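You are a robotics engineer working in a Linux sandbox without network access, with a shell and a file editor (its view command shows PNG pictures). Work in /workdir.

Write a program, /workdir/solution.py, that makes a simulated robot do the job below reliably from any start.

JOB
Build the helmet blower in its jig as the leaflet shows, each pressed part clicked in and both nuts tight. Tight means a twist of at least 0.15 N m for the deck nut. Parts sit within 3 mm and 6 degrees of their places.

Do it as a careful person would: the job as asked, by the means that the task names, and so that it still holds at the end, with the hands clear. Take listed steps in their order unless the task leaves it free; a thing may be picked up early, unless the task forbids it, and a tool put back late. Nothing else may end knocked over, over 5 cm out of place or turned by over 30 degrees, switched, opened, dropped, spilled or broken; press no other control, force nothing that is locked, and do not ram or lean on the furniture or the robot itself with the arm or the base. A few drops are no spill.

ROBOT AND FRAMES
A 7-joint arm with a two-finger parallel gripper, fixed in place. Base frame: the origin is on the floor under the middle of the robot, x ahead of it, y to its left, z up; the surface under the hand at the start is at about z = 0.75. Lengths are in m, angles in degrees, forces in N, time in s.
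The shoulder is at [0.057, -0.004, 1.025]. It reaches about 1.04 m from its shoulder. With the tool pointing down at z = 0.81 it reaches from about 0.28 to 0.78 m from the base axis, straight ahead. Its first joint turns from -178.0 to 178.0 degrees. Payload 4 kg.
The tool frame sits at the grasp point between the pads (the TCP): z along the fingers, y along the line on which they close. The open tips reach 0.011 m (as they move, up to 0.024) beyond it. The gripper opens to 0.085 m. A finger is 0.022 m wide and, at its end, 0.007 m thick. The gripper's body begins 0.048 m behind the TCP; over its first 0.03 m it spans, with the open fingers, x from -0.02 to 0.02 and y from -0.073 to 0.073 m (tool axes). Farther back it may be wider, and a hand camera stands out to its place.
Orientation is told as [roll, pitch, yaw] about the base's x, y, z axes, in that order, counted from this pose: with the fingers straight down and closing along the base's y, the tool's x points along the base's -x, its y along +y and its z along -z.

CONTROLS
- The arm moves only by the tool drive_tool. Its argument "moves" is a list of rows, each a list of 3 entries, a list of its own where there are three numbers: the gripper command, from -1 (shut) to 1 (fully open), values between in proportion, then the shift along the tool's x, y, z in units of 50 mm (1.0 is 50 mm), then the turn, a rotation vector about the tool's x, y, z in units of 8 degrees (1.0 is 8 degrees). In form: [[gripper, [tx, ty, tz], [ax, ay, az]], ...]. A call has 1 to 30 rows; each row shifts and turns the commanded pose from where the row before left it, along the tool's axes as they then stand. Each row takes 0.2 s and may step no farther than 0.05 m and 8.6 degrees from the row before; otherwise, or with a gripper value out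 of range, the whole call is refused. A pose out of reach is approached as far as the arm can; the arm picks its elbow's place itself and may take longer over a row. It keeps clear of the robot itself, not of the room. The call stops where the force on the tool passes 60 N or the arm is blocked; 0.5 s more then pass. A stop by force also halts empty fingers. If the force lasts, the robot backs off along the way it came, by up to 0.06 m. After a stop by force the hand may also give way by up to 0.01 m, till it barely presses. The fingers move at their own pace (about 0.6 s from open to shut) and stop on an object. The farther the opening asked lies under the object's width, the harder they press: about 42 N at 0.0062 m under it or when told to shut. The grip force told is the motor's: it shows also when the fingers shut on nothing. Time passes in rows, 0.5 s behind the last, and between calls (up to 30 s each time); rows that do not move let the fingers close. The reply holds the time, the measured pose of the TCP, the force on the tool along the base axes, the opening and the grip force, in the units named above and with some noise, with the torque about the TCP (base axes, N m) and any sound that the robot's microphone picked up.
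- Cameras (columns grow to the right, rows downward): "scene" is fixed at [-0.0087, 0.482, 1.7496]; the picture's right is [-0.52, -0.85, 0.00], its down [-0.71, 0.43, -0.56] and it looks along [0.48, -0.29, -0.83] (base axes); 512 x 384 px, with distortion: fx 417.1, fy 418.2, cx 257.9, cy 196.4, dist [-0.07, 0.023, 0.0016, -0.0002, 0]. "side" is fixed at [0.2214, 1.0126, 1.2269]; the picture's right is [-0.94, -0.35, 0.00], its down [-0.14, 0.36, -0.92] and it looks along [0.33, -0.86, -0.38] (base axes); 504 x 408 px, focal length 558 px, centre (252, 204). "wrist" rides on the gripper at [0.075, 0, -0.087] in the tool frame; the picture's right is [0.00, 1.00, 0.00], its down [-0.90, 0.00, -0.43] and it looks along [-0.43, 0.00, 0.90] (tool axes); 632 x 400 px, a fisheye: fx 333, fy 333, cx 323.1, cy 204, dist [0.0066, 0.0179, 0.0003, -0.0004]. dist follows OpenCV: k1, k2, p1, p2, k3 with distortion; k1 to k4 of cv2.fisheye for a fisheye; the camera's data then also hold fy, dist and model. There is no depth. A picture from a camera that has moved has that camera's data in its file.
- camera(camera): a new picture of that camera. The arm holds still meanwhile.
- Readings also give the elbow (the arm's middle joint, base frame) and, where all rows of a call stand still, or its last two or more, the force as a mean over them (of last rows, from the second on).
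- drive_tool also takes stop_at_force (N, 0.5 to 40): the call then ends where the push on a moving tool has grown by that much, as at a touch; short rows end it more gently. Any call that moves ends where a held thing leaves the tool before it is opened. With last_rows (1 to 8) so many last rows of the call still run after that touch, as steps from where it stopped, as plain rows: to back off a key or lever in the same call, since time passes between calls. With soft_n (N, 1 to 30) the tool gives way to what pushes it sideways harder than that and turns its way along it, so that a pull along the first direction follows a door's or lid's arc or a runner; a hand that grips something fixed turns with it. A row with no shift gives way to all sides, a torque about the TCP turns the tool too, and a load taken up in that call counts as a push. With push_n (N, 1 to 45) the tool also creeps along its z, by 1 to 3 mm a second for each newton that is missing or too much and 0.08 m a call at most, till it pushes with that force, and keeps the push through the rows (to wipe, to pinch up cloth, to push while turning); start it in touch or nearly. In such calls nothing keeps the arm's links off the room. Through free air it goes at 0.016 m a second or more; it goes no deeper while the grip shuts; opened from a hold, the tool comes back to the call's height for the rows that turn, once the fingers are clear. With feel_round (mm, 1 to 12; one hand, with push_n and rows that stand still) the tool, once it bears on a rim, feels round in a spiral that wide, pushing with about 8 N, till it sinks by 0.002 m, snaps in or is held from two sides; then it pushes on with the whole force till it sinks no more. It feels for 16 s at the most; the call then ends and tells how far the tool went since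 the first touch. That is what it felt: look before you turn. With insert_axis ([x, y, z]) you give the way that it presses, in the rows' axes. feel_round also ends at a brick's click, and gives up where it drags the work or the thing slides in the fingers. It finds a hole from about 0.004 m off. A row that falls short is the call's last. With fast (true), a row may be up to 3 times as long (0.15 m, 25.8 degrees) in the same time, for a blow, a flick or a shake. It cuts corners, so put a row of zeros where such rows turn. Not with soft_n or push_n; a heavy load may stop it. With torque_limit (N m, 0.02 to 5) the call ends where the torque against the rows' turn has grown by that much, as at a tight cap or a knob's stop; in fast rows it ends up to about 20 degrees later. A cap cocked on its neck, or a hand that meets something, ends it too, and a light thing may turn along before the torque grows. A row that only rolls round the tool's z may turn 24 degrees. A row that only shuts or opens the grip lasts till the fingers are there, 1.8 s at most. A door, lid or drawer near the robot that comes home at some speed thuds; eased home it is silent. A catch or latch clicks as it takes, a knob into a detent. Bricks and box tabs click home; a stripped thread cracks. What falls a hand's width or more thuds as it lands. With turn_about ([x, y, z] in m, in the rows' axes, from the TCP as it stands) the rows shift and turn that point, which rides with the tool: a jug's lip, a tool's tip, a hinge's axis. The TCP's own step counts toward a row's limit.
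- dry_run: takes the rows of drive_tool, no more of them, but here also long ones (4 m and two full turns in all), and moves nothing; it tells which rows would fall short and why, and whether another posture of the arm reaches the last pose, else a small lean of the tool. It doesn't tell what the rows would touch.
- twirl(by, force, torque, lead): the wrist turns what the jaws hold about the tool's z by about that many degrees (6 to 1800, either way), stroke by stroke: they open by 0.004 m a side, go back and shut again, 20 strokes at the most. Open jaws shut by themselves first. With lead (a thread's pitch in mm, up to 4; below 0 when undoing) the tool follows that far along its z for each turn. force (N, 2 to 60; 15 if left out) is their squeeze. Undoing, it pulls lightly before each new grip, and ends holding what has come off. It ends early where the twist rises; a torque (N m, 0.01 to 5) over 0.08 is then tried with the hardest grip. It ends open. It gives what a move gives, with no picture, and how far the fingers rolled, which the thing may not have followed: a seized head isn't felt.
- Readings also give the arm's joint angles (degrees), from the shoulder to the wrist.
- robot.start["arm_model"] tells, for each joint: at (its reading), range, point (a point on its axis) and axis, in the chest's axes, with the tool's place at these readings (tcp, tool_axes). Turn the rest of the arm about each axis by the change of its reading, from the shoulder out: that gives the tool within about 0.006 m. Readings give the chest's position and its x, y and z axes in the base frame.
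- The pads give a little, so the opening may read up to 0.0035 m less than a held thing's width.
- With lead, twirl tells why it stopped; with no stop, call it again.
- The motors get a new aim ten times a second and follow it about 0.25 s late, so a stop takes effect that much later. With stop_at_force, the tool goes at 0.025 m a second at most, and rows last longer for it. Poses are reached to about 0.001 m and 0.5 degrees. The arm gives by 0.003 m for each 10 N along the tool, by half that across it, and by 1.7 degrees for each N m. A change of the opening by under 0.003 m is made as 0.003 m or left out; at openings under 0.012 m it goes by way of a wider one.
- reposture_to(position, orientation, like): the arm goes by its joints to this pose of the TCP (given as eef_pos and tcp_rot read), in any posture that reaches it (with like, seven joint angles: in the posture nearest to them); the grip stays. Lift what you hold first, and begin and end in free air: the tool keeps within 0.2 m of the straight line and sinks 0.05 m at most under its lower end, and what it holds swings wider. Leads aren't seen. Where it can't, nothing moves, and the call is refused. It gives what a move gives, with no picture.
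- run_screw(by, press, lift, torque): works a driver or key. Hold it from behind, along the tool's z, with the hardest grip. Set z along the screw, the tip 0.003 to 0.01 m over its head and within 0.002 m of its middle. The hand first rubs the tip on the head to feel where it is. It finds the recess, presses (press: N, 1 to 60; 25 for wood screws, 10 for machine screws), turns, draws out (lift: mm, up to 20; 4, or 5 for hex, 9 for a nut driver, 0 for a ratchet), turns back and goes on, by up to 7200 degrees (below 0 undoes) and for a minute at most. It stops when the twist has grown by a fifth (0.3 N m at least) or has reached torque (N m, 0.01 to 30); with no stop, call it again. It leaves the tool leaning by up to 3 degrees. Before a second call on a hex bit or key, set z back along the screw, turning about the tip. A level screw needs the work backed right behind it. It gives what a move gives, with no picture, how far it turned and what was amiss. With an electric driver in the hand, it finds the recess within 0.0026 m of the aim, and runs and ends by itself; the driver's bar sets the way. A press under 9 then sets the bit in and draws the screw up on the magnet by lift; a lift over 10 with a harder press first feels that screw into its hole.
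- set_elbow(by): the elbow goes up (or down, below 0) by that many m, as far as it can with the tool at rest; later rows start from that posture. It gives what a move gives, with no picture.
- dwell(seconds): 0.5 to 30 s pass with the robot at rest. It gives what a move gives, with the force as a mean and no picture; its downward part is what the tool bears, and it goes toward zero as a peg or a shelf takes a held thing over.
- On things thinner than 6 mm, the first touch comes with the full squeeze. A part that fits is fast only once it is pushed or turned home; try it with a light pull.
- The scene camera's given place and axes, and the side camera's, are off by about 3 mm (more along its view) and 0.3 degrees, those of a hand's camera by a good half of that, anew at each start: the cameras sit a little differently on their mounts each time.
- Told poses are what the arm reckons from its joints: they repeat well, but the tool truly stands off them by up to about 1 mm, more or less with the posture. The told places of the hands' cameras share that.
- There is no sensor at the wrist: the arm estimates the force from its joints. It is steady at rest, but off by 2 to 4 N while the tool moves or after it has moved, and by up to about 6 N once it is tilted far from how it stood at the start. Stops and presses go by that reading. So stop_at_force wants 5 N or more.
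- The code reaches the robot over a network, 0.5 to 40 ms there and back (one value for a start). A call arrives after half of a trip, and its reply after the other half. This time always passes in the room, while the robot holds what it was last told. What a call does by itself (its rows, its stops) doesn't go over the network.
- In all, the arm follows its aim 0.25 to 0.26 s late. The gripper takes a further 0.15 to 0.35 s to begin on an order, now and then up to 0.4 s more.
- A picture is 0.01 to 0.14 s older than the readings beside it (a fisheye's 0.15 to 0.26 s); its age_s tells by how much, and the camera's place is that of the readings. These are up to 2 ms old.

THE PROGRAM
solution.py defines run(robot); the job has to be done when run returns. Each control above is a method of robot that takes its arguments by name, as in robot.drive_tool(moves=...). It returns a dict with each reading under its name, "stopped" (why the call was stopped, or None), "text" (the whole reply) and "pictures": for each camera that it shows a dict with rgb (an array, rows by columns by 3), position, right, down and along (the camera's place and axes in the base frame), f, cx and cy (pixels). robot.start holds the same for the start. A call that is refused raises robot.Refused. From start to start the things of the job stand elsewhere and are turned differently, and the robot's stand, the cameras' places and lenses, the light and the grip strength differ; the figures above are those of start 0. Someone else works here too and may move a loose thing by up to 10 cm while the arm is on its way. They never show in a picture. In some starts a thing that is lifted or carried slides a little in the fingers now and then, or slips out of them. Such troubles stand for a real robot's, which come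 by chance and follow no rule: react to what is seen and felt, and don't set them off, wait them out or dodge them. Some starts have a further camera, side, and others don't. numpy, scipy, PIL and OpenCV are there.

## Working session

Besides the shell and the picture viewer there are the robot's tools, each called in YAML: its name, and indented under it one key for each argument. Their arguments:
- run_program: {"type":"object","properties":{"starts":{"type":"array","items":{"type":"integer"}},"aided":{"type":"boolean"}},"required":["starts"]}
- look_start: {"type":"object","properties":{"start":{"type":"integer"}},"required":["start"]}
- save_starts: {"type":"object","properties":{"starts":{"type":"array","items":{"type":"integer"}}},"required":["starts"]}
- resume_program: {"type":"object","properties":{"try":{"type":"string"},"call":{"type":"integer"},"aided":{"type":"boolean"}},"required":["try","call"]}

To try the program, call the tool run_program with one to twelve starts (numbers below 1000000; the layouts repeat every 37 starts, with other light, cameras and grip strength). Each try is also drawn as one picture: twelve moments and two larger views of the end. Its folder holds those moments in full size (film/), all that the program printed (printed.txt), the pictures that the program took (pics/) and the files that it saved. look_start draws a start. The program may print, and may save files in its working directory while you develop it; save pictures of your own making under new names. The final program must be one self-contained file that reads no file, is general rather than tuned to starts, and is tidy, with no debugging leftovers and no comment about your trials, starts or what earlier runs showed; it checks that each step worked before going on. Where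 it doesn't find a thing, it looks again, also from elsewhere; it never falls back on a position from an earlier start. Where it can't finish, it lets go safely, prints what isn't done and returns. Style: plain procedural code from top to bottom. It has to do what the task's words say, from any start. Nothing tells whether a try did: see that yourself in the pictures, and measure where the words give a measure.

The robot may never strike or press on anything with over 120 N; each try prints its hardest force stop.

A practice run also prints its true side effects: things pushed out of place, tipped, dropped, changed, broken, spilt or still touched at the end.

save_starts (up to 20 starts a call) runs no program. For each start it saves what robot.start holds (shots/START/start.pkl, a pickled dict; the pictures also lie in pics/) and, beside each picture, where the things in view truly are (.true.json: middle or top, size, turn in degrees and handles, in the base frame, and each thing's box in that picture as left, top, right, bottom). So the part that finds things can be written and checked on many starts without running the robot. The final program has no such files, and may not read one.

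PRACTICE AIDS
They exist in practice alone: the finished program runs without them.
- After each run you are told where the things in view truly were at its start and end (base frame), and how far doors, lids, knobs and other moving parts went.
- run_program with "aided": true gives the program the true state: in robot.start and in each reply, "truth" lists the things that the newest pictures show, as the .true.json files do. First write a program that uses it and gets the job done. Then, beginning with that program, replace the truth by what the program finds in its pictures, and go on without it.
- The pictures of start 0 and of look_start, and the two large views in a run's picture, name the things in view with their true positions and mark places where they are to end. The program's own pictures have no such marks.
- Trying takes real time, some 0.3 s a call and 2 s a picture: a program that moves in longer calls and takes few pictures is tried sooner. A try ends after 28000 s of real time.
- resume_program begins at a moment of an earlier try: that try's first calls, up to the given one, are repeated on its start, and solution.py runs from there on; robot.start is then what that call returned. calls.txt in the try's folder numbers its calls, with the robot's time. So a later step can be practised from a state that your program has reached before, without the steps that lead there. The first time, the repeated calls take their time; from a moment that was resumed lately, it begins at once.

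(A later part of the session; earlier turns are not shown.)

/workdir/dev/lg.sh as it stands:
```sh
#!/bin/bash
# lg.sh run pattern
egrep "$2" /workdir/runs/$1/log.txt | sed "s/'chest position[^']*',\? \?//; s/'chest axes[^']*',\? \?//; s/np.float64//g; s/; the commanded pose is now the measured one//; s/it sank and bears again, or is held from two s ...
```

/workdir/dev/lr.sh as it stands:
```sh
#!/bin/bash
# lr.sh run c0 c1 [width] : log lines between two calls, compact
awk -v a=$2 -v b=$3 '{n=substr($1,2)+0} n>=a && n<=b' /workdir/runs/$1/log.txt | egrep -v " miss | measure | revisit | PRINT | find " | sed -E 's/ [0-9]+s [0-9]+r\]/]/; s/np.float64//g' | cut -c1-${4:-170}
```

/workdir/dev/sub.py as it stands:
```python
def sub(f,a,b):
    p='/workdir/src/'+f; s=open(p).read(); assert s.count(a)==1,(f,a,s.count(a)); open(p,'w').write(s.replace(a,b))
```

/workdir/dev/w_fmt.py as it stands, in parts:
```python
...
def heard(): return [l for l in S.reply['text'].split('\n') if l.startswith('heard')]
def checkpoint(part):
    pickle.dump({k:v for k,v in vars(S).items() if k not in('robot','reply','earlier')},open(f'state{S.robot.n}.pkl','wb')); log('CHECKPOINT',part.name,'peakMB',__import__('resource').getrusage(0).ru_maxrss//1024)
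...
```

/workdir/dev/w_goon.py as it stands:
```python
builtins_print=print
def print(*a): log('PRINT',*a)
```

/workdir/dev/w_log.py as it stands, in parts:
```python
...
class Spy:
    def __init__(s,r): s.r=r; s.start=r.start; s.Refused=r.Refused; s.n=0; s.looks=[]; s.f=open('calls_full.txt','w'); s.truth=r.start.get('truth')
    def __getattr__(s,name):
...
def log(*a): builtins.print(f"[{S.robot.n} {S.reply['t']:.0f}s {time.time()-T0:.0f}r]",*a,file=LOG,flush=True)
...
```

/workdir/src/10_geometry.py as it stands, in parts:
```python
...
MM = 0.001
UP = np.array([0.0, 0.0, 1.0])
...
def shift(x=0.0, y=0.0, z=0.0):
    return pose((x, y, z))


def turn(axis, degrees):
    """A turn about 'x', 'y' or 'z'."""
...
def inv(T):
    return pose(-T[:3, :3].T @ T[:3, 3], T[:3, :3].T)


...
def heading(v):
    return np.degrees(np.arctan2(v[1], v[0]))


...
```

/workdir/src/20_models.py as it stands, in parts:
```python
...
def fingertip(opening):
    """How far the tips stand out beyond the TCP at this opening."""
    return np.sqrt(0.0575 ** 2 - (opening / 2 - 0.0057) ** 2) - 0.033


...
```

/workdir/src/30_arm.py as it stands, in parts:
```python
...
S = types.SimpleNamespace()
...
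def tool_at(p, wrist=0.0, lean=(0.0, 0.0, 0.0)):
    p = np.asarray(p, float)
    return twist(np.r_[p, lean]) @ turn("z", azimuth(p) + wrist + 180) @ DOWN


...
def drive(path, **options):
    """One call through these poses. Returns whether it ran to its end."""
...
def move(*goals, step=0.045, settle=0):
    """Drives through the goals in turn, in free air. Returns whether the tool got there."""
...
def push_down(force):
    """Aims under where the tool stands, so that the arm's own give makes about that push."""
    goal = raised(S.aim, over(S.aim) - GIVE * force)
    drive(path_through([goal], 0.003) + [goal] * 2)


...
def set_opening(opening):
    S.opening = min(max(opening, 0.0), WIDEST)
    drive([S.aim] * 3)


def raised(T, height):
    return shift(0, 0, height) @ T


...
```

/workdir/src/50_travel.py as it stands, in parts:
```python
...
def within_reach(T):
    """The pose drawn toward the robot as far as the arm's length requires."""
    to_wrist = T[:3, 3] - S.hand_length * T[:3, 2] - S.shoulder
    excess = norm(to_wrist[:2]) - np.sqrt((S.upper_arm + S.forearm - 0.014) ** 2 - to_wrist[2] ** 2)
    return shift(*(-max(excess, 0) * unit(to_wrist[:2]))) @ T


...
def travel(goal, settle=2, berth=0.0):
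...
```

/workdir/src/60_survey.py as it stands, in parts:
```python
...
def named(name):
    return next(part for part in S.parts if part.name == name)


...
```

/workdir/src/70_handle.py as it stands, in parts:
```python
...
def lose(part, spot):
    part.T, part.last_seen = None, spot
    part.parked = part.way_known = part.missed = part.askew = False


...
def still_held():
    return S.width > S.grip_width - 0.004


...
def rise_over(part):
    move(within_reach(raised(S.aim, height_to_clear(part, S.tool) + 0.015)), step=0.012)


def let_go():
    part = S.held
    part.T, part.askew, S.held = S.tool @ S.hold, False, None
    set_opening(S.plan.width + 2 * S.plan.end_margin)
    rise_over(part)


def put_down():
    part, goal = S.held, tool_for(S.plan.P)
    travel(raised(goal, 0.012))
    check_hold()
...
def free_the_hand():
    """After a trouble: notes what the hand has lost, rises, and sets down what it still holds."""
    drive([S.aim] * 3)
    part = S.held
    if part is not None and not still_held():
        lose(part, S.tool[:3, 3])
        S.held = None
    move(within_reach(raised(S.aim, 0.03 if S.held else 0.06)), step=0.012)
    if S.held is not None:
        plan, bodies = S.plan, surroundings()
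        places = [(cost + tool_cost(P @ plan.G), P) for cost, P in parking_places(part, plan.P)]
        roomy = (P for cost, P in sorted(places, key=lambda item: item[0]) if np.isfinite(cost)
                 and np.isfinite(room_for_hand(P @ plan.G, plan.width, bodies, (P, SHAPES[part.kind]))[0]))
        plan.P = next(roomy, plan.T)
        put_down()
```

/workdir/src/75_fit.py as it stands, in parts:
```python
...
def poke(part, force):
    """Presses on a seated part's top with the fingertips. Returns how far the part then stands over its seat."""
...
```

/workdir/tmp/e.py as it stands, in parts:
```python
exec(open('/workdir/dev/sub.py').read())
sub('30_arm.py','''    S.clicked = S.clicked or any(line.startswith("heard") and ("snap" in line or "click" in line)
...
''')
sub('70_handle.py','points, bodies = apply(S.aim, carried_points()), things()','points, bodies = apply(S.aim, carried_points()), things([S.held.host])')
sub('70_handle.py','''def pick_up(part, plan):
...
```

```bash
cd /workdir; for s in 155 177; do echo == $s; dev/lg.sh 018_start$s "rock|pop|TROUBLE" 220 | head -24; done
```

```text
== 155
[417 801s 1291r] TROUBLE the duct is taken to be upside down, as there was no click None
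[446 860s 1358r] rock 1.5 [0.3 0.2 -0.2 0.2 -0.1 0.5] [-2.3, 2.7, 11.0] [-0.07, 0.8, 0.01] [] T(0.3,0.5,0.3 z[0.818, 0.909] tilt180 yaw176.0) T(-0.4,-1.1,-0.2 z[0.774, 0.834] tilt0 yaw-136.0)
[448 862s 1362r] rock 1.5 [-0.0 -0.8 -0.3 -0.1 0.1 0.1] [-5.1, 0.1, 10.0] [0.89, -0.54, 0.14] [] T(-0.7,-0.5,0.3 z[0.818, 0.909] tilt180 yaw176.0) T(-0.4,-1.1,-0.2 z[0.774, 0.833] tilt0 yaw-135.0)
[450 864s 1366r] rock 1.5 [-0.5 -0.4 -0.2 0.0 1.1 0.3] [-0.3, 0.3, 9.6] [0.49, 0.55, 0.08] [] T(0.3,-0.5,0.3 z[0.818, 0.908] tilt180 yaw176.0) T(-0.4,-1.1,0.8 z[0.774, 0.833] tilt0 yaw-135.0)
[452 866s 1370r] rock 1.5 [2.3 -1.0 1.3 -0.1 -0.3 -0.1] [-2.8, 2.7, 10.1] [-0.14, -0.07, -0.08] [] T(-1.7,1.5,-1.7 z[0.819, 0.91] tilt179 yaw176.0) T(-1.4,-0.1,-1.2 z[0.774, 0.836] tilt1 yaw-135.0)
[454 868s 1374r] rock 2.5 [0.8 1.3 -0.4 0.6 0.4 0.8] [0.1, 4.6, 9.2] [-0.7, 0.8, -0.2] [] T(1.3,1.5,-0.7 z[0.819, 0.91] tilt179 yaw176.0) T(-0.4,-0.1,-0.2 z[0.774, 0.835] tilt1 yaw-135.0)
[456 870s 1378r] rock 2.5 [0.4 -2.3 -1.4 -0.5 0.9 -0.5] [-4.6, 1.1, 11.4] [0.76, -0.4, -0.03] [] T(-1.7,-1.5,-0.7 z[0.819, 0.91] tilt179 yaw176.0) T(-1.4,-1.1,-1.2 z[0.774, 0.836] tilt1 yaw-135.0)
[458 871s 1383r] rock 2.5 [-0.8 -0.3 -0.5 0.0 2.1 0.3] [-0.1, -0.5, 9.8] [0.3, 0.8, -0.02] [] T(0.3,0.5,0.3 z[0.818, 0.908] tilt180 yaw176.0) T(-0.4,-0.1,0.8 z[0.774, 0.833] tilt0 yaw-135.0)
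[460 874s 1387r] rock 2.5 [3.1 -1.2 1.6 -0.2 -1.5 -0.0] [-4.2, 4.1, 9.2] [-0.41, -0.17, -0.15] [] T(-1.7,2.5,-1.7 z[0.819, 0.911] tilt178 yaw176.0) T(-1.4,-0.1,-1.2 z[0.774, 0.836] tilt1 yaw-135.0)
[462 875s 1391r] rock 3.5 [1.6 2.4 -0.4 0.9 -0.3 1.4] [-0.9, 5.2, 11.7] [-0.58, 1.16, -0.17] [] T(1.3,1.5,-1.7 z[0.819, 0.911] tilt179 yaw176.0) T(-0.4,-0.1,-1.2 z[0.774, 0.837] tilt1 yaw-135.0)
[464 877s 1395r] rock 3.5 [1.1 -4.1 -2.1 -1.0 1.0 -1.2] [-3.6, 1.2, 11.5] [0.78, -0.71, 0.06] [] T(-2.7,-2.5,-2.7 z[0.819, 0.912] tilt178 yaw176.0) T(-1.4,-1.1,-2.2 z[0.774, 0.838] tilt2 yaw-135.0)
[466 879s 1400r] rock 3.5 [-1.1 0.1 -1.3 0.3 3.1 0.2] [1.3, 0.1, 9.5] [0.29, 0.76, -0.16] [] T(0.3,-0.5,-0.7 z[0.818, 0.909] tilt179 yaw176.0) T(-0.4,-0.1,-0.2 z[0.774, 0.834] tilt0 yaw-135.0)
[468 881s 1404r] rock 3.5 [4.4 -1.4 2.4 -0.2 -2.0 -0.2] [-4.6, 2.3, 10.6] [-0.28, -0.29, 0.23] [] T(-2.7,2.5,-1.7 z[0.819, 0.912] tilt178 yaw176.0) T(-1.4,0.9,-2.2 z[0.774, 0.838] tilt2 yaw-135.0)
[470 883s 1408r] rock 4.5 [1.3 2.3 0.1 1.5 -0.4 1.8] [-1.2, 6.7, 11.2] [-0.84, 1.03, -0.08] [] T(1.3,1.5,-1.7 z[0.819, 0.911] tilt179 yaw176.0) T(-0.4,-0.1,-1.2 z[0.774, 0.836] tilt1 yaw-135.0)
[472 885s 1413r] rock 4.5 [1.1 -5.6 -2.1 -1.3 1.4 -1.9] [-4.7, 4.0, 11.1] [0.64, -0.9, 0.14] [] T(-3.7,-2.5,-3.7 z[0.82, 0.913] tilt178 yaw176.0) T(-2.4,-2.1,-3.2 z[0.774, 0.84] tilt2 yaw-135.0)
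[474 887s 1416r] rock 4.5 [-2.0 0.6 -1.9 0.5 4.2 0.3] [0.6, 0.0, 11.5] [0.34, 0.8, -0.02] [] T(1.3,-1.5,-0.7 z[0.819, 0.91] tilt179 yaw176.0) T(-0.4,-1.1,-1.2 z[0.774, 0.835] tilt1 yaw-135.0)
[476 889s 1421r] rock 4.5 [5.4 -2.0 4.0 -0.4 -3.0 -0.3] [-2.9, 2.3, 8.7] [-0.36, -0.36, -0.08] [] T(-3.7,3.5,-2.7 z[0.819, 0.913] tilt177 yaw176.0) T(-2.4,0.9,-3.2 z[0.774, 0.839] tilt3 yaw-135.0)
[479 892s 1426r] TROUBLE the duct does not come loose None
[493 918s 1458r] rock 1.5 [-0.4 -0.6 -0.5 0.4 0.9 0.2] [0.3, 3.2, 11.1] [-0.38, 0.71, -0.12] [] T(-0.3,-0.1,0.3 z[0.818, 0.908] tilt180 yaw175.0) T(-0.4,-0.1,0.8 z[0.774, 0.833] tilt0 yaw-135.0)
[495 920s 1462r] rock 1.5 [-0.2 -0.9 -0.2 -0.3 -0.4 -0.1] [-2.7, -0.4, 10.0] [0.76, 0.01, 0.05] [] T(-0.3,-0.1,0.3 z[0.818, 0.908] tilt180 yaw175.0) T(-0.4,-0.1,0.8 z[0.774, 0.833] tilt0 yaw-135.0)
[497 922s 1466r] rock 1.5 [-0.7 -0.9 -0.3 -0.3 1.2 -0.0] [1.9, 0.5, 10.2] [0.61, 0.36, -0.16] [] T(-0.3,-0.1,0.3 z[0.818, 0.908] tilt180 yaw175.0) T(-0.4,-0.1,0.8 z[0.774, 0.833] tilt0 yaw-135.0)
[499 924s 1470r] rock 1.5 [0.9 0.2 0.2 0.1 -0.4 0.2] [0.6, 3.8, 8.3] [-0.48, 0.07, -0.34] [] T(-1.3,0.9,-0.7 z[0.818, 0.909] tilt179 yaw176.0) T(-1.4,-0.1,-0.2 z[0.774, 0.834] tilt1 yaw-135.0)
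[501 926s 1475r] rock 2.5 [-0.1 0.9 -1.4 0.6 1.5 0.5] [-0.6, 6.0, 9.8] [-0.89, 0.61, -0.43] [] T(-0.3,0.9,-0.7 z[0.819, 0.91] tilt179 yaw176.0) T(-0.4,-0.1,-0.2 z[0.774, 0.835] tilt1 yaw-135.0)
[503 928s 1479r] rock 2.5 [0.1 -1.1 -0.2 -0.5 -0.8 -0.5] [-3.0, -0.4, 10.0] [0.79, -0.12, -0.21] [] T(-1.3,-1.1,0.3 z[0.818, 0.909] tilt180 yaw176.0) T(-0.4,-0.1,-0.2 z[0.774, 0.833] tilt0 yaw-135.0)
== 177
[403 756s 1152r] TROUBLE the duct is taken to be upside down, as there was no click None
[432 816s 1225r] rock 1.5 [0.6 0.4 -0.7 0.1 -0.0 0.0] [1.3, 6.6, 11.7] [0.37, 1.14, -0.64] [] T(1.1,-0.9,0.3 z[0.818, 0.908] tilt180 yaw-116.0) T(0.5,-0.3,-0.3 z[0.774, 0.833] tilt0 yaw-136.0)
[434 818s 1229r] rock 1.5 [0.6 -0.6 -0.9 -0.2 0.2 -0.4] [-2.5, 3.4, 10.5] [1.12, -0.21, -0.48] [] T(0.1,-1.9,-0.7 z[0.818, 0.909] tilt180 yaw-116.0) T(0.5,-1.3,-0.3 z[0.774, 0.834] tilt0 yaw-136.0)
[436 820s 1233r] rock 1.5 [0.3 -0.0 -0.9 0.1 1.0 0.0] [2.0, 2.2, 8.9] [0.89, 0.69, -0.66] [] T(0.1,-0.9,0.3 z[0.818, 0.908] tilt180 yaw-116.0) T(0.5,-0.3,0.7 z[0.774, 0.833] tilt0 yaw-136.0)
[438 822s 1237r] rock 1.5 [2.7 -0.4 0.9 -0.1 -0.3 -0.3] [-0.6, 5.0, 10.2] [0.09, 0.02, -0.55] [] T(-0.9,0.1,-0.7 z[0.819, 0.91] tilt179 yaw-116.0) T(0.5,-0.3,-1.3 z[0.774, 0.836] tilt1 yaw-135.0)
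[440 824s 1241r] rock 2.5 [2.0 2.1 -0.2 0.6 0.3 0.7] [-0.8, 7.8, 10.8] [-0.34, 0.79, -0.75] [] T(1.1,0.1,-1.7 z[0.819, 0.91] tilt179 yaw-116.0) T(1.5,-0.3,-1.3 z[0.774, 0.836] tilt1 yaw-135.0)
[442 826s 1245r] rock 2.5 [1.4 -1.9 -1.5 -0.3 1.0 -0.9] [-0.9, 3.8, 10.4] [1.02, -0.49, -0.55] [] T(-0.9,-1.9,-1.7 z[0.819, 0.91] tilt179 yaw-116.0) T(0.5,-1.3,-1.3 z[0.774, 0.836] tilt1 yaw-135.0)
[444 827s 1249r] rock 2.5 [0.3 0.4 -0.8 0.1 2.1 0.1] [3.3, 2.1, 10.3] [0.84, 0.87, -0.64] [] T(0.1,-0.9,0.3 z[0.818, 0.908] tilt180 yaw-116.0) T(0.5,-0.3,-0.3 z[0.774, 0.833] tilt0 yaw-135.0)
[446 829s 1252r] rock 2.5 [4.7 -1.0 2.2 -0.1 -1.1 -0.5] [0.0, 4.2, 10.5] [0.04, 0.07, -0.63] [] T(-1.9,2.1,-1.7 z[0.819, 0.912] tilt178 yaw-116.0) T(-0.5,0.7,-2.3 z[0.774, 0.838] tilt2 yaw-135.0)
[448 831s 1256r] rock 3.5 [2.7 3.5 -0.5 0.9 0.3 1.4] [0.9, 7.4, 13.5] [0.07, 1.16, -0.79] [] T(2.1,1.1,-1.7 z[0.819, 0.911] tilt178 yaw-116.0) T(1.5,0.7,-2.3 z[0.774, 0.837] tilt1 yaw-135.0)
[450 833s 1260r] rock 3.5 [1.8 -3.5 -2.2 -0.8 1.3 -1.7] [-1.0, 4.2, 12.5] [1.08, -0.3, -0.51] [] T(-1.9,-2.9,-2.7 z[0.819, 0.912] tilt178 yaw-116.0) T(-0.5,-1.3,-2.3 z[0.774, 0.838] tilt2 yaw-135.0)
[452 835s 1264r] rock 3.5 [-0.5 0.5 -1.9 0.2 3.3 0.3] [3.9, 1.1, 10.5] [0.77, 0.76, -0.75] [] T(1.1,-1.9,-0.7 z[0.818, 0.909] tilt179 yaw-116.0) T(1.5,-1.3,-0.3 z[0.774, 0.834] tilt1 yaw-135.0)
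[454 837s 1267r] rock 3.5 [5.0 -1.1 2.9 -0.4 -2.1 -0.6] [1.4, 3.7, 11.5] [0.15, 0.13, -0.68] [] T(-2.9,2.1,-2.7 z[0.819, 0.912] tilt178 yaw-116.0) T(-0.5,0.7,-2.3 z[0.774, 0.838] tilt2 yaw-135.0)
[456 839s 1272r] rock 4.5 [3.8 4.9 -0.3 1.2 -0.3 2.3] [-0.4, 4.9, 14.2] [-0.03, 1.03, -0.71] [] T(3.1,2.1,-3.7 z[0.82, 0.913] tilt178 yaw-116.0) T(2.5,0.7,-3.3 z[0.774, 0.84] tilt2 yaw-135.0)
[458 841s 1276r] rock 4.5 [2.0 -4.8 -2.4 -1.4 1.3 -2.1] [-0.9, 3.7, 12.5] [1.06, -0.51, -0.51] [] T(-2.9,-3.9,-2.7 z[0.82, 0.913] tilt178 yaw-116.0) T(-0.5,-2.3,-3.3 z[0.774, 0.839] tilt2 yaw-135.0)
[460 843s 1280r] rock 4.5 [-0.9 0.5 -2.7 0.1 4.1 0.5] [3.0, 0.2, 11.5] [0.74, 0.94, -0.77] [] T(2.1,-2.9,-0.7 z[0.819, 0.91] tilt179 yaw-116.0) T(1.5,-1.3,-1.3 z[0.774, 0.835] tilt1 yaw-135.0)
[462 845s 1284r] rock 4.5 [5.4 -1.6 3.6 -0.6 -3.1 -0.7] [0.7, 3.5, 10.9] [0.05, 0.11, -0.59] [] T(-2.9,2.1,-2.7 z[0.819, 0.913] tilt177 yaw-116.0) T(-0.5,0.7,-2.3 z[0.774, 0.839] tilt3 yaw-135.0)
[465 848s 1289r] TROUBLE the duct does not come loose None
[479 875s 1317r] rock 1.5 [0.7 0.9 -0.5 -0.0 0.1 0.4] [0.2, 3.4, 10.2] [0.2, 0.89, -0.57] [] T(1.0,0.0,0.2 z[0.818, 0.908] tilt180 yaw-115.0) T(0.5,-0.3,0.7 z[0.774, 0.833] tilt0 yaw-135.0)
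[481 877s 1320r] rock 1.5 [1.6 -0.7 -0.4 -0.4 -0.1 -0.3] [-1.7, 0.1, 11.8] [1.16, 0.0, -0.24] [] T(-0.0,-1.0,-0.8 z[0.819, 0.909] tilt179 yaw-115.0) T(0.5,-1.3,-0.3 z[0.774, 0.835] tilt1 yaw-135.0)
[483 879s 1324r] rock 1.5 [0.6 0.7 -0.4 -0.2 1.0 0.1] [0.7, -2.0, 11.0] [1.24, 0.46, -0.39] [] T(1.0,-1.0,0.2 z[0.818, 0.908] tilt180 yaw-115.0) T(0.5,-1.3,-0.3 z[0.774, 0.833] tilt0 yaw-135.0)
[485 880s 1327r] rock 1.5 [1.6 0.6 0.5 -0.2 -0.5 0.2] [-1.3, 2.9, 10.9] [0.4, 0.09, -0.42] [] T(-0.0,0.0,-0.8 z[0.818, 0.909] tilt180 yaw-115.0) T(0.5,-0.3,-0.3 z[0.774, 0.834] tilt0 yaw-135.0)
[487 882s 1330r] rock 2.5 [1.4 1.9 -0.9 0.4 0.6 0.6] [1.5, 3.9, 11.0] [0.08, 1.07, -0.59] [] T(1.0,0.0,-0.8 z[0.819, 0.909] tilt179 yaw-115.0) T(0.5,-0.3,-0.3 z[0.774, 0.835] tilt1 yaw-135.0)
[489 884s 1335r] rock 2.5 [2.0 -1.2 -0.3 -0.7 0.2 -0.9] [-2.3, 1.3, 14.1] [1.35, -0.17, -0.54] [] T(-0.0,-2.0,-0.8 z[0.819, 0.91] tilt179 yaw-115.0) T(-0.5,-1.3,-1.3 z[0.774, 0.836] tilt1 yaw-135.0)
```

```bash
cd /workdir; grep -l "pop" runs/*/calls_full.txt; grep -H "heard.*pop" runs/*/calls_full.txt | sed -E 's/runs\///; s/calls_full.txt//; s/np.float64//g' | cut -c1-420; cat dev/x_pull.py
```

```text
runs/012_start44/calls_full.txt
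runs/014_start105/calls_full.txt
runs/014_start91/calls_full.txt
runs/015_start120/calls_full.txt
runs/016_start142/calls_full.txt
runs/018_start177/calls_full.txt
012_start44/:730 drive_tool {'moves': 2, 'push_n': 8, 'feel_round': 2.5, 'insert_axis': [-0.0, -0.0, 1.0]} 1404.4 [0.451, -0.352, 0.9339] [-0.9, -0.1, 134.9] [1.0, -1.7, 0.9] [0.42, 0.24, -0.01] 0.0569 25.7 [-30.4, 35.3, 21.0, 79.9, -13.9, 67.4, 8.2] | mean force: [1.1, -0.22, 8.24] ; the tool went since the first touch: [-0.0029, 0.0027, -0.0052] ; heard: pop ; stopped in row 2: it sank and bears again, or is held f
014_start105/:685 drive_tool {'moves': 22} 1390.2 [0.4662, -0.4102, 0.9461] [0.2, -0.1, 135.2] [2.0, -1.0, 0.9] [-0.04, 0.48, -0.18] 0.0096 0.0 [-62.3, 46.0, -37.2, 64.3, 26.6, 77.8, -16.5] | heard: pop, thud ; stopped in row 20: the held thing left the tool; the commanded pose is now the measured one
014_start91/:521 drive_tool {'moves': 2, 'push_n': 8, 'feel_round': 2.5, 'insert_axis': [-0.0, -0.0, 1.0]} 1078.3 [0.3798, -0.4965, 0.9322] [-0.4, 0.2, 120.0] [-0.5, 1.7, 0.8] [-0.15, -0.04, -0.28] 0.0552 38.4 [-53.9, 43.2, 7.7, 63.5, -5.9, 73.4, 1.2] | mean force: [-0.84, 2.0, 6.86] ; the tool went since the first touch: [-0.0023, -0.0019, -0.0068] ; heard: pop ; stopped in row 2: it sank and bears again, or is held
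015_start120/:525 drive_tool {'moves': 2, 'push_n': 8, 'feel_round': 2.5, 'insert_axis': [-0.19594614424251766, 0.0017114945795770886, 0.9806131649854566]} 954.0 [0.3811, -0.4232, 0.9328] [-0.6, 11.2, 120.2] [-1.3, 0.2, 1.2] [0.0, -0.08, 0.0] 0.0553 33.8 [-49.3, 28.3, 4.8, 92.1, -2.1, 48.5, -5.3] | mean force: [-2.28, 1.58, 7.21] ; the tool went since the first touch: [-0.0024, -0.0003, -0.005] ; heard: pop ; stopped
016_start142/:706 drive_tool {'moves': 2, 'push_n': 8, 'feel_round': 2.5, 'insert_axis': [-0.19080899537654483, 0.00513976442847025, 0.9816137275451142]} 1356.8 [0.3814, -0.4248, 0.9335] [-0.7, 11.1, 119.8] [1.1, 1.8, 2.0] [-0.2, 0.18, -0.29] 0.0552 32.8 [-37.4, 29.4, 23.1, 92.1, -14.6, 50.2, 5.0] | mean force: [0.19, 1.55, 8.15] ; the tool went since the first touch: [-0.0009, -0.0025, -0.0053] ; heard: pop ; stoppe
018_start177/:492 drive_tool {'moves': 1} 887.0 [0.3799, -0.4932, 0.8824] [0.4, 62.8, 150.0] [-0.2, 1.5, 10.1] [0.59, 0.19, -0.38] 0.0563 34.8 [-105.3, 53.0, -41.0, 121.9, 37.0, -31.9, 20.0] | heard: pop
# experiment: take a clicked duct off
RESUME=('016_start140',690)
def tr(name):
    t=S.robot.truth; t=t['things'] if isinstance(t,dict) else t
    return [(x['centre'],x['tilt'],x['foot_top_z']) for x in t if x['name']==name]
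def show(tag,g): log(tag,small(inv(g)@S.tool),S.reply['ft_force'],S.reply['wrist_torque'],heard(),S.width,tr('air duct'),tr('blower deck'))
def _run(robot):
    vars(S).update(pickle.load(open('/workdir/runs/%s/state%d.pkl'%RESUME,'rb'))); S.robot=robot; S.earlier=[]
    take_reading(robot.start)
    part=named('duct')
    def grip():
        g=tool_at(part.T[:3,3]+(0.06+fingertip(0.057))*UP,0)
        S.opening=0.067; travel(raised(g,0.05)); look(); move(g,step=0.01,settle=2); set_opening(0.048); show('gripped',g); return g
    g=grip()
    for h in (1,2,3,4,5,6,8):
        drive([raised(g,h*MM)]*3); show(f'pull {h}',g)
        if heard(): break
    drive([g]*4); show('back',g)
    set_opening(0.067); rise_over(part); S.clicked=False; poke(part,28)
    g=grip()
    foot=part.T[:3,3]
    for a in (1,2,3,4,5):
        piv=foot+0.028*g[:3,0]
        R=twist(np.r_[piv,np.radians(a)*np.cross(UP,g[:3,0])])@shift(*-piv)
        drive([R@g]*3); show(f'rock {a}',g)
        if heard(): break
    drive([g]*4); show('back',g)
    set_opening(0.067); rise_over(part); S.clicked=False; poke(part,28)
    g=grip()
    for a in (2,4,6,9,12,16):
        drive([g@turn('z',a)]*3); show(f'twist {a}',g)
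        if heard(): break
    for h in (1,2,3,4,6,8,12,20):
        drive([raised(g@turn('z',a),h*MM)]*3); show(f'pull {h}',g)
```

```bash
cd /workdir; dev/lr.sh 012_start44 722 745 260; echo; dev/lr.sh 014_start91 515 530 260; echo;  dev/lr.sh 015_start120 520 535 260; echo; dev/lr.sh 016_start142 700 715 260; echo; dev/lr.sh 014_start105 675 700 260; echo; dev/lr.sh 018_start177 476 500 230; sed -n 486,494p runs/018_start177/calls_full.txt | cut -c1-250; ls runs | grep 017
```

```text
[725] host 0.61 [-0.9 1.3 -0.0 -0.0 0.0 0.0]
[726] lined [0.7 -0.2 -0.0 0.1 0.2 -0.3] T(-0.4,0.7,1.4 z[0.914, 0.951] tilt0 yaw165.0)
[727] entered 8.2 of 7.7 [0.5 -0.0 -8.2 0.1 0.2 -0.2] [0.9, -0.8, 1.9] False T(-0.6,0.7,1.5 z[0.908, 0.945] tilt0 yaw165.0)
[728] leaned 8.1 [-0.1, 0.2, 8.1] False
[730] felt 2.8 [-3.2 0.0 -2.8 0.9 0.1 0.3] ['heard: pop', 'stopped in row 2: it sank and bears again, or is held from two sides; the commanded pose is now the measured one'] False T(-0.2,0.5,1.2 z[0.902, 0.941] tilt3 yaw164.0)
[731] pressed 0 1.8 [-0.7 0.0 -1.8 0.9 0.7 0.4] [1.8, -0.6, 12.3] False T(-0.3,0.6,1.1 z[0.902, 0.939] tilt1 yaw164.0)
[732] pressed 0 1.8 [-0.5 0.2 -1.8 1.0 0.8 0.4] [1.6, -0.3, 13.9] False T(-0.3,0.4,1.1 z[0.902, 0.939] tilt0 yaw164.0)
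[738] poked 28 -3.5 [0.6 -0.4 3.5 0.1 0.2 -0.0] [1.3, -0.6, 0.5] True True ['heard: snap, snap'] T(-3.7,2.0,1.4 z[0.9, 0.937] tilt0 yaw165.0)
[739] CHECKPOINT prop 1
[744] inspect prop 1 0.46 (-334.4,9.9,0.0 yaw0.0 tilt0.1) moved [-1.6 -0.1 0.5 -0.2 0.5 -0.0] T(-2.6,-0.5,1.4 z[0.756, 0.841] tilt0 yaw-135.0)
[744] plan prop 1 HOME c2.8 w18 tipz73.9 m5/5 lean0/0 wrist-4/5

[516] host 0.74 [-1.3 1.5 -0.0 0.0 0.0 0.0]
[517] lined [0.1 0.6 -0.0 -0.0 0.1 -0.1] T(-0.6,0.7,0.0 z[0.913, 0.95] tilt0 yaw-15.0)
[518] entered 7.9 of 7.7 [-0.3 -0.1 -7.9 -0.0 0.1 -0.1] [-0.9, 1.5, 0.7] False T(-0.2,0.3,0.8 z[0.908, 0.945] tilt0 yaw-15.0)
[519] leaned 7.8 [-1.5, 2.4, 6.4] False
[521] felt 1.1 [0.2 2.6 -1.1 0.4 0.3 -0.1] ['heard: pop', 'stopped in row 2: it sank and bears again, or is held from two sides; the commanded pose is now the measured one'] False T(-0.2,0.6,0.0 z[0.901, 0.938] tilt0 yaw-15.0)
[522] pressed 0 0.7 [1.0 2.3 -0.7 0.4 0.4 -0.1] [-2.1, 3.7, 13.1] False T(-0.5,1.0,0.6 z[0.901, 0.938] tilt0 yaw-15.0)
[528] poked 28 -0.2 [1.4 -0.3 0.2 0.1 0.9 -0.1] [0.0, 1.6, 3.6] True True ['heard: snap'] T(-1.7,-0.1,0.9 z[0.9, 0.936] tilt0 yaw-15.0)

[520] host 0.38 [-1.1 -0.1 -0.0 0.0 0.0 0.0] 0.29
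[521] lined [0.8 -0.6 0.2 0.2 -0.0 -0.0] T(0.7,-0.6,0.3 z[0.914, 0.951] tilt0 yaw-15.0)
[522] entered 7.5 of 7.7 [2.0 -0.1 -7.2 0.1 0.1 -0.0] [-2.9, 0.8, 1.4] False T(0.1,-0.7,0.4 z[0.908, 0.944] tilt0 yaw-15.0)
[524] leaned 7.5 [-2.4, -0.1, 1.6] False
[525] felt 2.0 [-0.1 2.1 -2.0 0.6 0.1 -0.0] ['heard: pop', 'stopped in row 2: it sank and bears again, or is held from two sides; the commanded pose is now the measured one'] False T(-0.2,0.1,-0.1 z[0.902, 0.939] tilt1 yaw-15.0)
[526] pressed 0 1.3 [0.6 1.8 -1.2 0.6 0.6 -0.1] [-3.3, 1.0, 14.1] False T(0.5,-0.5,0.2 z[0.902, 0.939] tilt1 yaw-15.0)
[532] poked 28 0.1 [-0.2 0.3 -0.1 0.2 0.3 0.2] [-2.0, 0.8, 3.4] True True ['heard: snap, snap'] T(-1.1,-1.5,0.9 z[0.9, 0.937] tilt0 yaw-14.0)
[533] CHECKPOINT prop 1 peakMB 239

[701] host 0.48 [-0.3 -0.4 -0.0 0.0 -0.0 -0.0] 0.37
[702] lined [0.4 0.2 0.1 0.0 -0.1 -0.3] T(0.2,-1.5,-0.5 z[0.914, 0.951] tilt0 yaw-105.0)
[703] entered 7.6 of 7.7 [1.3 0.5 -7.4 0.3 -0.0 -0.2] [0.9, 0.0, 2.3] False T(-0.2,-1.1,0.5 z[0.908, 0.945] tilt0 yaw-105.0)
[705] leaned 7.6 [1.1, 0.3, 2.4] False
[706] felt 2.1 [2.2 2.3 -1.7 0.6 -0.0 0.1] ['heard: pop', 'stopped in row 2: it sank and bears again, or is held from two sides; the commanded pose is now the measured one'] False T(0.2,-0.7,0.0 z[0.903, 0.939] tilt0 yaw-105.0)
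[707] pressed 0 1.1 [3.0 2.3 -0.5 0.8 0.4 0.0] [0.7, 2.3, 15.4] False T(0.8,-0.7,0.0 z[0.902, 0.938] tilt1 yaw-105.0)
[708] pressed 0 0.7 [3.4 2.0 -0.0 0.7 0.4 0.1] [-0.2, 2.2, 15.7] False T(0.3,-1.0,-0.4 z[0.901, 0.938] tilt0 yaw-105.0)
[714] poked 28 -0.0 [0.1 0.3 0.0 0.2 0.2 -0.2] [0.2, 1.0, 3.3] True True ['heard: snap, snap'] T(0.7,-3.0,0.9 z[0.9, 0.937] tilt0 yaw-105.0)
[715] CHECKPOINT prop 1 peakMB 239

[678] inspect prop 2 0.51 (419.9,-227.4,-6.0 yaw-145.3 tilt0.0) moved [-1.4 -2.2 -0.0 -0.0 -0.0 -0.0] T(-0.7,-0.7,0.6 z[0.75, 0.835] tilt0 yaw-67.0)
[678] plan prop 2 seat c2.8 w18 tipz67.4 m5/5 lean0/0 wrist3/1
[680] hover 0.5 [0.3 -0.3 -0.0 0.0 0.0 0.0] T(-0.4,-0.5,0.6 z[0.75, 0.835] tilt0 yaw-67.0)
[683] grip 17.7 of 17.6 27.8 [0.0 -0.4 -0.3 0.2 0.0 0.3]
[685] TROUBLE the arm did not get where it was sent stopped in row 20: the held thing left the tool; the commanded pose is now the measured one

[477] grip 56.8 of 57.0 35.2 [0.8 0.8 -0.7 -0.1 -0.2 0.3]
[479] rock 1.5 [0.7 0.9 -0.5 -0.0 0.1 0.4] [0.2, 3.4, 10.2] [0.2, 0.89, -0.57] [] T(1.0,0.0,0.2 z[0.818, 0.908] tilt180 yaw-115.0) T(0.5,-0.3,0.7 z[0.774, 0.833] tilt0 yaw-135.0)
[481] rock 1.5 [1.6 -0.7 -0.4 -0.4 -0.1 -0.3] [-1.7, 0.1, 11.8] [1.16, 0.0, -0.24] [] T(-0.0,-1.0,-0.8 z[0.819, 0.909] tilt179 yaw-115.0) T(0.5,-1.3,-0.3 z[0.774, 0.835] tilt1 yaw-135.0)
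[483] rock 1.5 [0.6 0.7 -0.4 -0.2 1.0 0.1] [0.7, -2.0, 11.0] [1.24, 0.46, -0.39] [] T(1.0,-1.0,0.2 z[0.818, 0.908] tilt180 yaw-115.0) T(0.5,-1.3,-0.3 z[0.774, 0.833] tilt0 yaw-135.0)
[485] rock 1.5 [1.6 0.6 0.5 -0.2 -0.5 0.2] [-1.3, 2.9, 10.9] [0.4, 0.09, -0.42] [] T(-0.0,0.0,-0.8 z[0.818, 0.909] tilt180 yaw-115.0) T(0.5,-0.3,-0.3 z[0.774, 0.834] tilt0 yaw-135.0)
[487] rock 2.5 [1.4 1.9 -0.9 0.4 0.6 0.6] [1.5, 3.9, 11.0] [0.08, 1.07, -0.59] [] T(1.0,0.0,-0.8 z[0.819, 0.909] tilt179 yaw-115.0) T(0.5,-0.3,-0.3 z[0.774, 0.835] tilt1 yaw-135.0)
[489] rock 2.5 [2.0 -1.2 -0.3 -0.7 0.2 -0.9] [-2.3, 1.3, 14.1] [1.35, -0.17, -0.54] [] T(-0.0,-2.0,-0.8 z[0.819, 0.91] tilt179 yaw-115.0) T(-0.5,-1.3,-1.3 z[0.774, 0.836] tilt1 yaw-135.0)
[491] rock 2.5 [0.1 0.1 -1.4 -0.3 2.1 -0.3] [0.4, -2.2, 12.4] [1.47, 0.66, -0.3] [] T(1.0,-1.0,-0.8 z[0.818, 0.909] tilt179 yaw-115.0) T(0.5,-1.3,-0.3 z[0.774, 0.834] tilt1 yaw-135.0)
[499] put 0.0 [-1.9, -0.1, 3.8] False T(-0.4,0.5,-0.5 z[0.747, 0.81] tilt89 yaw170.0)
486 drive_tool {'moves': 1} 881.3 [0.379, -0.4928, 0.8827] [0.0, 62.1, 149.6] [0.5, 0.6, 10.5] [0.78, 0.47, -0.28] 0.0563 35.4 [-105.4, 52.5, -41.3, 121.7, 36.5, -30.7, 19.8] | 
487 drive_tool {'moves': 3} 882.4 [0.378, -0.4941, 0.8836] [-1.6, 62.6, 148.4] [1.5, 3.9, 11.0] [0.08, 1.07, -0.59] 0.0563 35.3 [-106.6, 53.4, -42.2, 121.3, 38.0, -30.2, 19.0] | mean force: [1.47, 3.91, 11.08]
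488 drive_tool {'moves': 1} 883.2 [0.379, -0.4932, 0.8826] [-0.1, 62.5, 149.6] [1.5, 1.3, 10.4] [0.81, 0.09, -0.64] 0.0563 35.8 [-105.6, 52.9, -41.4, 121.7, 37.1, -31.0, 19.8] | 
489 drive_tool {'moves': 3} 884.3 [0.3803, -0.4918, 0.8838] [2.4, 62.2, 151.7] [-2.3, 1.3, 14.1] [1.35, -0.17, -0.54] 0.0563 35.1 [-104.2, 51.8, -40.1, 122.3, 35.5, -32.2, 20.8] | mean force: [-2.24, 1.1, 13.81]
490 drive_tool {'moves': 1} 885.2 [0.3788, -0.4933, 0.8825] [0.5, 62.4, 150.3] [-1.4, -0.1, 9.6] [0.77, 0.32, -0.4] 0.0563 34.6 [-105.5, 52.8, -41.1, 121.7, 37.2, -31.1, 19.9] | 
491 drive_tool {'moves': 3} 886.3 [0.378, -0.492, 0.8826] [0.9, 64.1, 150.5] [0.4, -2.2, 12.4] [1.47, 0.66, -0.3] 0.0563 35.2 [-105.8, 53.9, -40.7, 122.6, 37.6, -34.1, 21.0] | mean force: [-0.09, -2.36, 12.63]
492 drive_tool {'moves': 1} 887.0 [0.3799, -0.4932, 0.8824] [0.4, 62.8, 150.0] [-0.2, 1.5, 10.1] [0.59, 0.19, -0.38] 0.0563 34.8 [-105.3, 53.0, -41.0, 121.9, 37.0, -31.9, 20.0] | heard: pop
493 drive_tool {'moves': 2} 888.0 [0.3796, -0.4929, 0.8825] [0.4, 62.6, 150.0] [1.9, 0.2, 6.1] [0.47, 0.22, -0.55] 0.0563 35.4 [-105.3, 52.8, -40.9, 121.9, 37.0, -31.7, 19.9] | 
494 drive_tool {'moves': 3} 889.1 [0.3792, -0.4923, 0.902] [-0.3, 62.2, 149.4] [1.6, 2.2, 4.0] [0.51, 0.51, -0.53] 0.0563 34.9 [-106.8, 50.1, -43.4, 121.6, 37.4, -28.2, 17.2] | 
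017_start140
```

```bash
cd /workdir; cat dev/sub.py; python3 - <<'E'
exec(open('dev/sub.py').read())
sub('70_handle.py','''    drive([S.aim] * 3)
    part = S.held
    if part is not None and not still_held():
        lose(part, S.tool[:3, 3])
        S.held = None
    move(within_reach(raised(S.aim, 0.03 if S.held else 0.06)), step=0.012)
    if S.held is not None:
        plan, bodies''','''    part = S.held
    for _ in range(2):
        drive([S.aim] * 3)
        if S.held is not None and not still_held():
            lose(part, S.tool[:3, 3])
            S.held = None
        move(within_reach(raised(S.aim, 0.03)), step=0.012)
    if S.held is not None:
        plan, bodies''')
E
cat > dev/x_pop.py <<'E'
# experiment: ways to pop a clicked duct (deck + duct only)
def parts_to_fit(): return [p for p in S.parts if not p.fixed and p.kind in ('deck','duct')]
def remember_the_deck(): pass
def tr(name):
    t=S.robot.truth; t=t['things'] if isinstance(t,dict) else t
    return [(x['tilt'],x['foot_top_z']) for x in t if x['name']==name]
def show(tag,g):
    J=S.jig[:3,:3].T
    log(tag,np.round(J@(S.tool[:3,3]-g[:3,3])*1e3,1),np.round(J@S.reply['ft_force'],1),np.round(J@S.reply['wrist_torque'],2),heard(),round(S.width*1e3,1),tr('air duct'),tr('blower deck'))
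_build=build
def build():
    _build()
    experiments()
def experiments():
    part=named('duct'); checkpoint(part)
    X,Y=S.jig[:3,0],S.jig[:3,1]
    def grip(way):
        w=[a for a in range(-100,101,2)]
        p=part.T[:3,3]+(0.066+fingertip(0.057))*UP
        g=max((tool_at(p,a) for a in w),key=lambda T:abs(T[:3,1]@way))
        S.opening=0.067; travel(raised(g,0.04)); move(g,step=0.01,settle=2); set_opening(0.046); S.clicks=0; show('gripped',g); return g
    def again(g):
        drive([g]*3); show('back',g)
        set_opening(0.067); rise_over(part); popped=S.clicks<0; poke(part,28); log('RESULT popped' if popped else 'RESULT held')
    g=grip(X)
    for a in (2,4,7,10,15,-2,-7,-15):
        drive([g@turn('z',(a+heading((inv(g)@S.aim)[:2,0]))/2)]*1+[g@turn('z',a)]*3) if abs(a)<16 and a!=-2 else drive([g@turn('z',8),g@turn('z',2),g@turn('z',a),g@turn('z',a)]); show(f'twist {a}',g)
        if S.clicks<0: break
    move(g); again(g)
    for force,way,name in ((8,X,'X'),(14,X,'X'),(14,Y,'Y'),(22,X,'X')):
        g=grip(way); push_down(force); p=S.aim; show(f'push {force} {name}',g)
        for d in (1.5,-1.5,2.5,-2.5,3.5,-3.5,5,-5):
            drive([p,shift(*way*d*MM)@p,shift(*way*d*MM)@p,shift(*way*d*MM)@p]); show(f'side {d}',g)
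            if S.clicks<0: break
        drive([p]); again(g)
E
python3 dev/build.py w_fmt.py w_log.py w_goon.py x_pop.py
```

```text
def sub(f,a,b):
    p='/workdir/src/'+f; s=open(p).read(); assert s.count(a)==1,(f,a,s.count(a)); open(p,'w').write(s.replace(a,b))
2199 lines
```

run_program:
  starts: [152,177]
  aided: true

```text
start 152: the program ran to its end; ended at 321 s after 201 calls; force stops 0; side effects: none; picture: runs/019_start152/film.png
truly, at the start (base frame, m): air filter middle [0.53, -0.193, 0.78], turned 91.0 degrees; air filter middle [0.562, -0.26, 0.78], turned -90.0 degrees; blower deck middle [0.444, 0.139, 0.785], turned -16.0 degrees; heater ring middle [0.562, -0.32, 0.771], turned -90.0 degrees; fan motor middle [0.669, -0.125, 0.765], turned 164.0 degrees; fan middle [0.48, -0.296, 0.767], turned -90.0 degrees; thermal cutout middle [0.501, -0.351, 0.763], turned -43.0 degrees; timer middle [0.429, -0.406, 0.763], turned 178.0 degrees; deck nut middle [0.477, 0.313, 0.762], turned -148.0 degrees; deck nut middle [0.573, 0.353, 0.762], turned -163.0 degrees; air duct middle [0.562, -0.4, 0.801], turned -90.0 degrees; nozzle guard middle [0.533, -0.494, 0.774], turned -94.0 degrees; timer wheel middle [0.603, -0.502, 0.763], turned -5.0 degrees; liner prop middle [0.53, 0.255, 0.798], turned -90.0 degrees; liner prop middle [0.58, 0.255, 0.798], turned -90.0 degrees; liner prop middle [0.53, 0.31, 0.798], turned -90.0 degrees
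truly, at the end (base frame, m): air filter middle [0.53, -0.193, 0.78], turned 91.0 degrees; air filter middle [0.562, -0.26, 0.78], turned -90.0 degrees; blower deck middle [0.522, -0.081, 0.803], turned -91.0 degrees; heater ring middle [0.562, -0.32, 0.771], turned -90.0 degrees; fan motor middle [0.669, -0.125, 0.765], turned 164.0 degrees; fan middle [0.48, -0.296, 0.767], turned -90.0 degrees; thermal cutout middle [0.501, -0.351, 0.763], turned -43.0 degrees; timer middle [0.429, -0.406, 0.763], turned 179.0 degrees; deck nut middle [0.477, 0.313, 0.762], turned -148.0 degrees; deck nut middle [0.573, 0.353, 0.762], turned -163.0 degrees; air duct middle [0.522, -0.081, 0.863], turned -71.0 degrees; nozzle guard middle [0.533, -0.494, 0.774], turned -94.0 degrees; timer wheel middle [0.603, -0.502, 0.763], turned -5.0 degrees; liner prop middle [0.53, 0.255, 0.798], turned -90.0 degrees; liner prop middle [0.58, 0.255, 0.798], turned -90.0 degrees; liner prop middle [0.53, 0.31, 0.798], turned -90.0 degrees

start 177: the program ran to its end; ended at 378 s after 217 calls; force stops 0; side effects: none; picture: runs/019_start177/film.png
truly, at the start (base frame, m): air filter middle [0.214, -0.708, 0.78], turned -134.0 degrees; air filter middle [0.284, -0.652, 0.78], turned -135.0 degrees; blower deck middle [0.463, -0.278, 0.785], turned 100.0 degrees; heater ring middle [0.235, -0.663, 0.771], turned 129.0 degrees; fan motor middle [0.489, -0.557, 0.765], turned -120.0 degrees; fan middle [0.236, -0.565, 0.767], turned -62.0 degrees; thermal cutout middle [0.193, -0.631, 0.763], turned -141.0 degrees; timer middle [0.098, -0.683, 0.766], turned -141.0 degrees; deck nut middle [0.566, -0.381, 0.762], turned 16.0 degrees; deck nut middle [0.52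, -0.45, 0.762], turned -1.0 degrees; air duct middle [0.173, -0.749, 0.784], turned 60.0 degrees; nozzle guard middle [0.057, -0.812, 0.772], turned -25.0 degrees; timer wheel middle [0.047, -0.698, 0.757], turned -166.0 degrees; liner prop middle [0.626, -0.265, 0.798], turned -135.0 degrees; liner prop middle [0.661, -0.3, 0.798], turned -135.0 degrees; liner prop middle [0.665, -0.226, 0.798], turned -135.0 degrees
truly, at the end (base frame, m): air filter middle [0.214, -0.708, 0.78], turned -134.0 degrees; air filter middle [0.284, -0.652, 0.78], turned -135.0 degrees; blower deck middle [0.384, -0.498, 0.803], turned -135.0 degrees; heater ring middle [0.235, -0.663, 0.771], turned 129.0 degrees; fan motor middle [0.489, -0.557, 0.765], turned -120.0 degrees; fan middle [0.236, -0.566, 0.767], turned -62.0 degrees; thermal cutout middle [0.193, -0.632, 0.763], turned -141.0 degrees; timer middle [0.099, -0.683, 0.766], turned -141.0 degrees; deck nut middle [0.567, -0.381, 0.762], turned 16.0 degrees; deck nut middle [0.52, -0.45, 0.762], turned -1.0 degrees; air duct middle [0.384, -0.498, 0.863], turned -120.0 degrees; nozzle guard middle [0.057, -0.812, 0.772], turned -25.0 degrees; timer wheel middle [0.047, -0.698, 0.757], turned -166.0 degrees; liner prop middle [0.626, -0.265, 0.798], turned -135.0 degrees; liner prop middle [0.661, -0.301, 0.798], turned -135.0 degrees; liner prop middle [0.665, -0.226, 0.798], turned -135.0 degrees
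```

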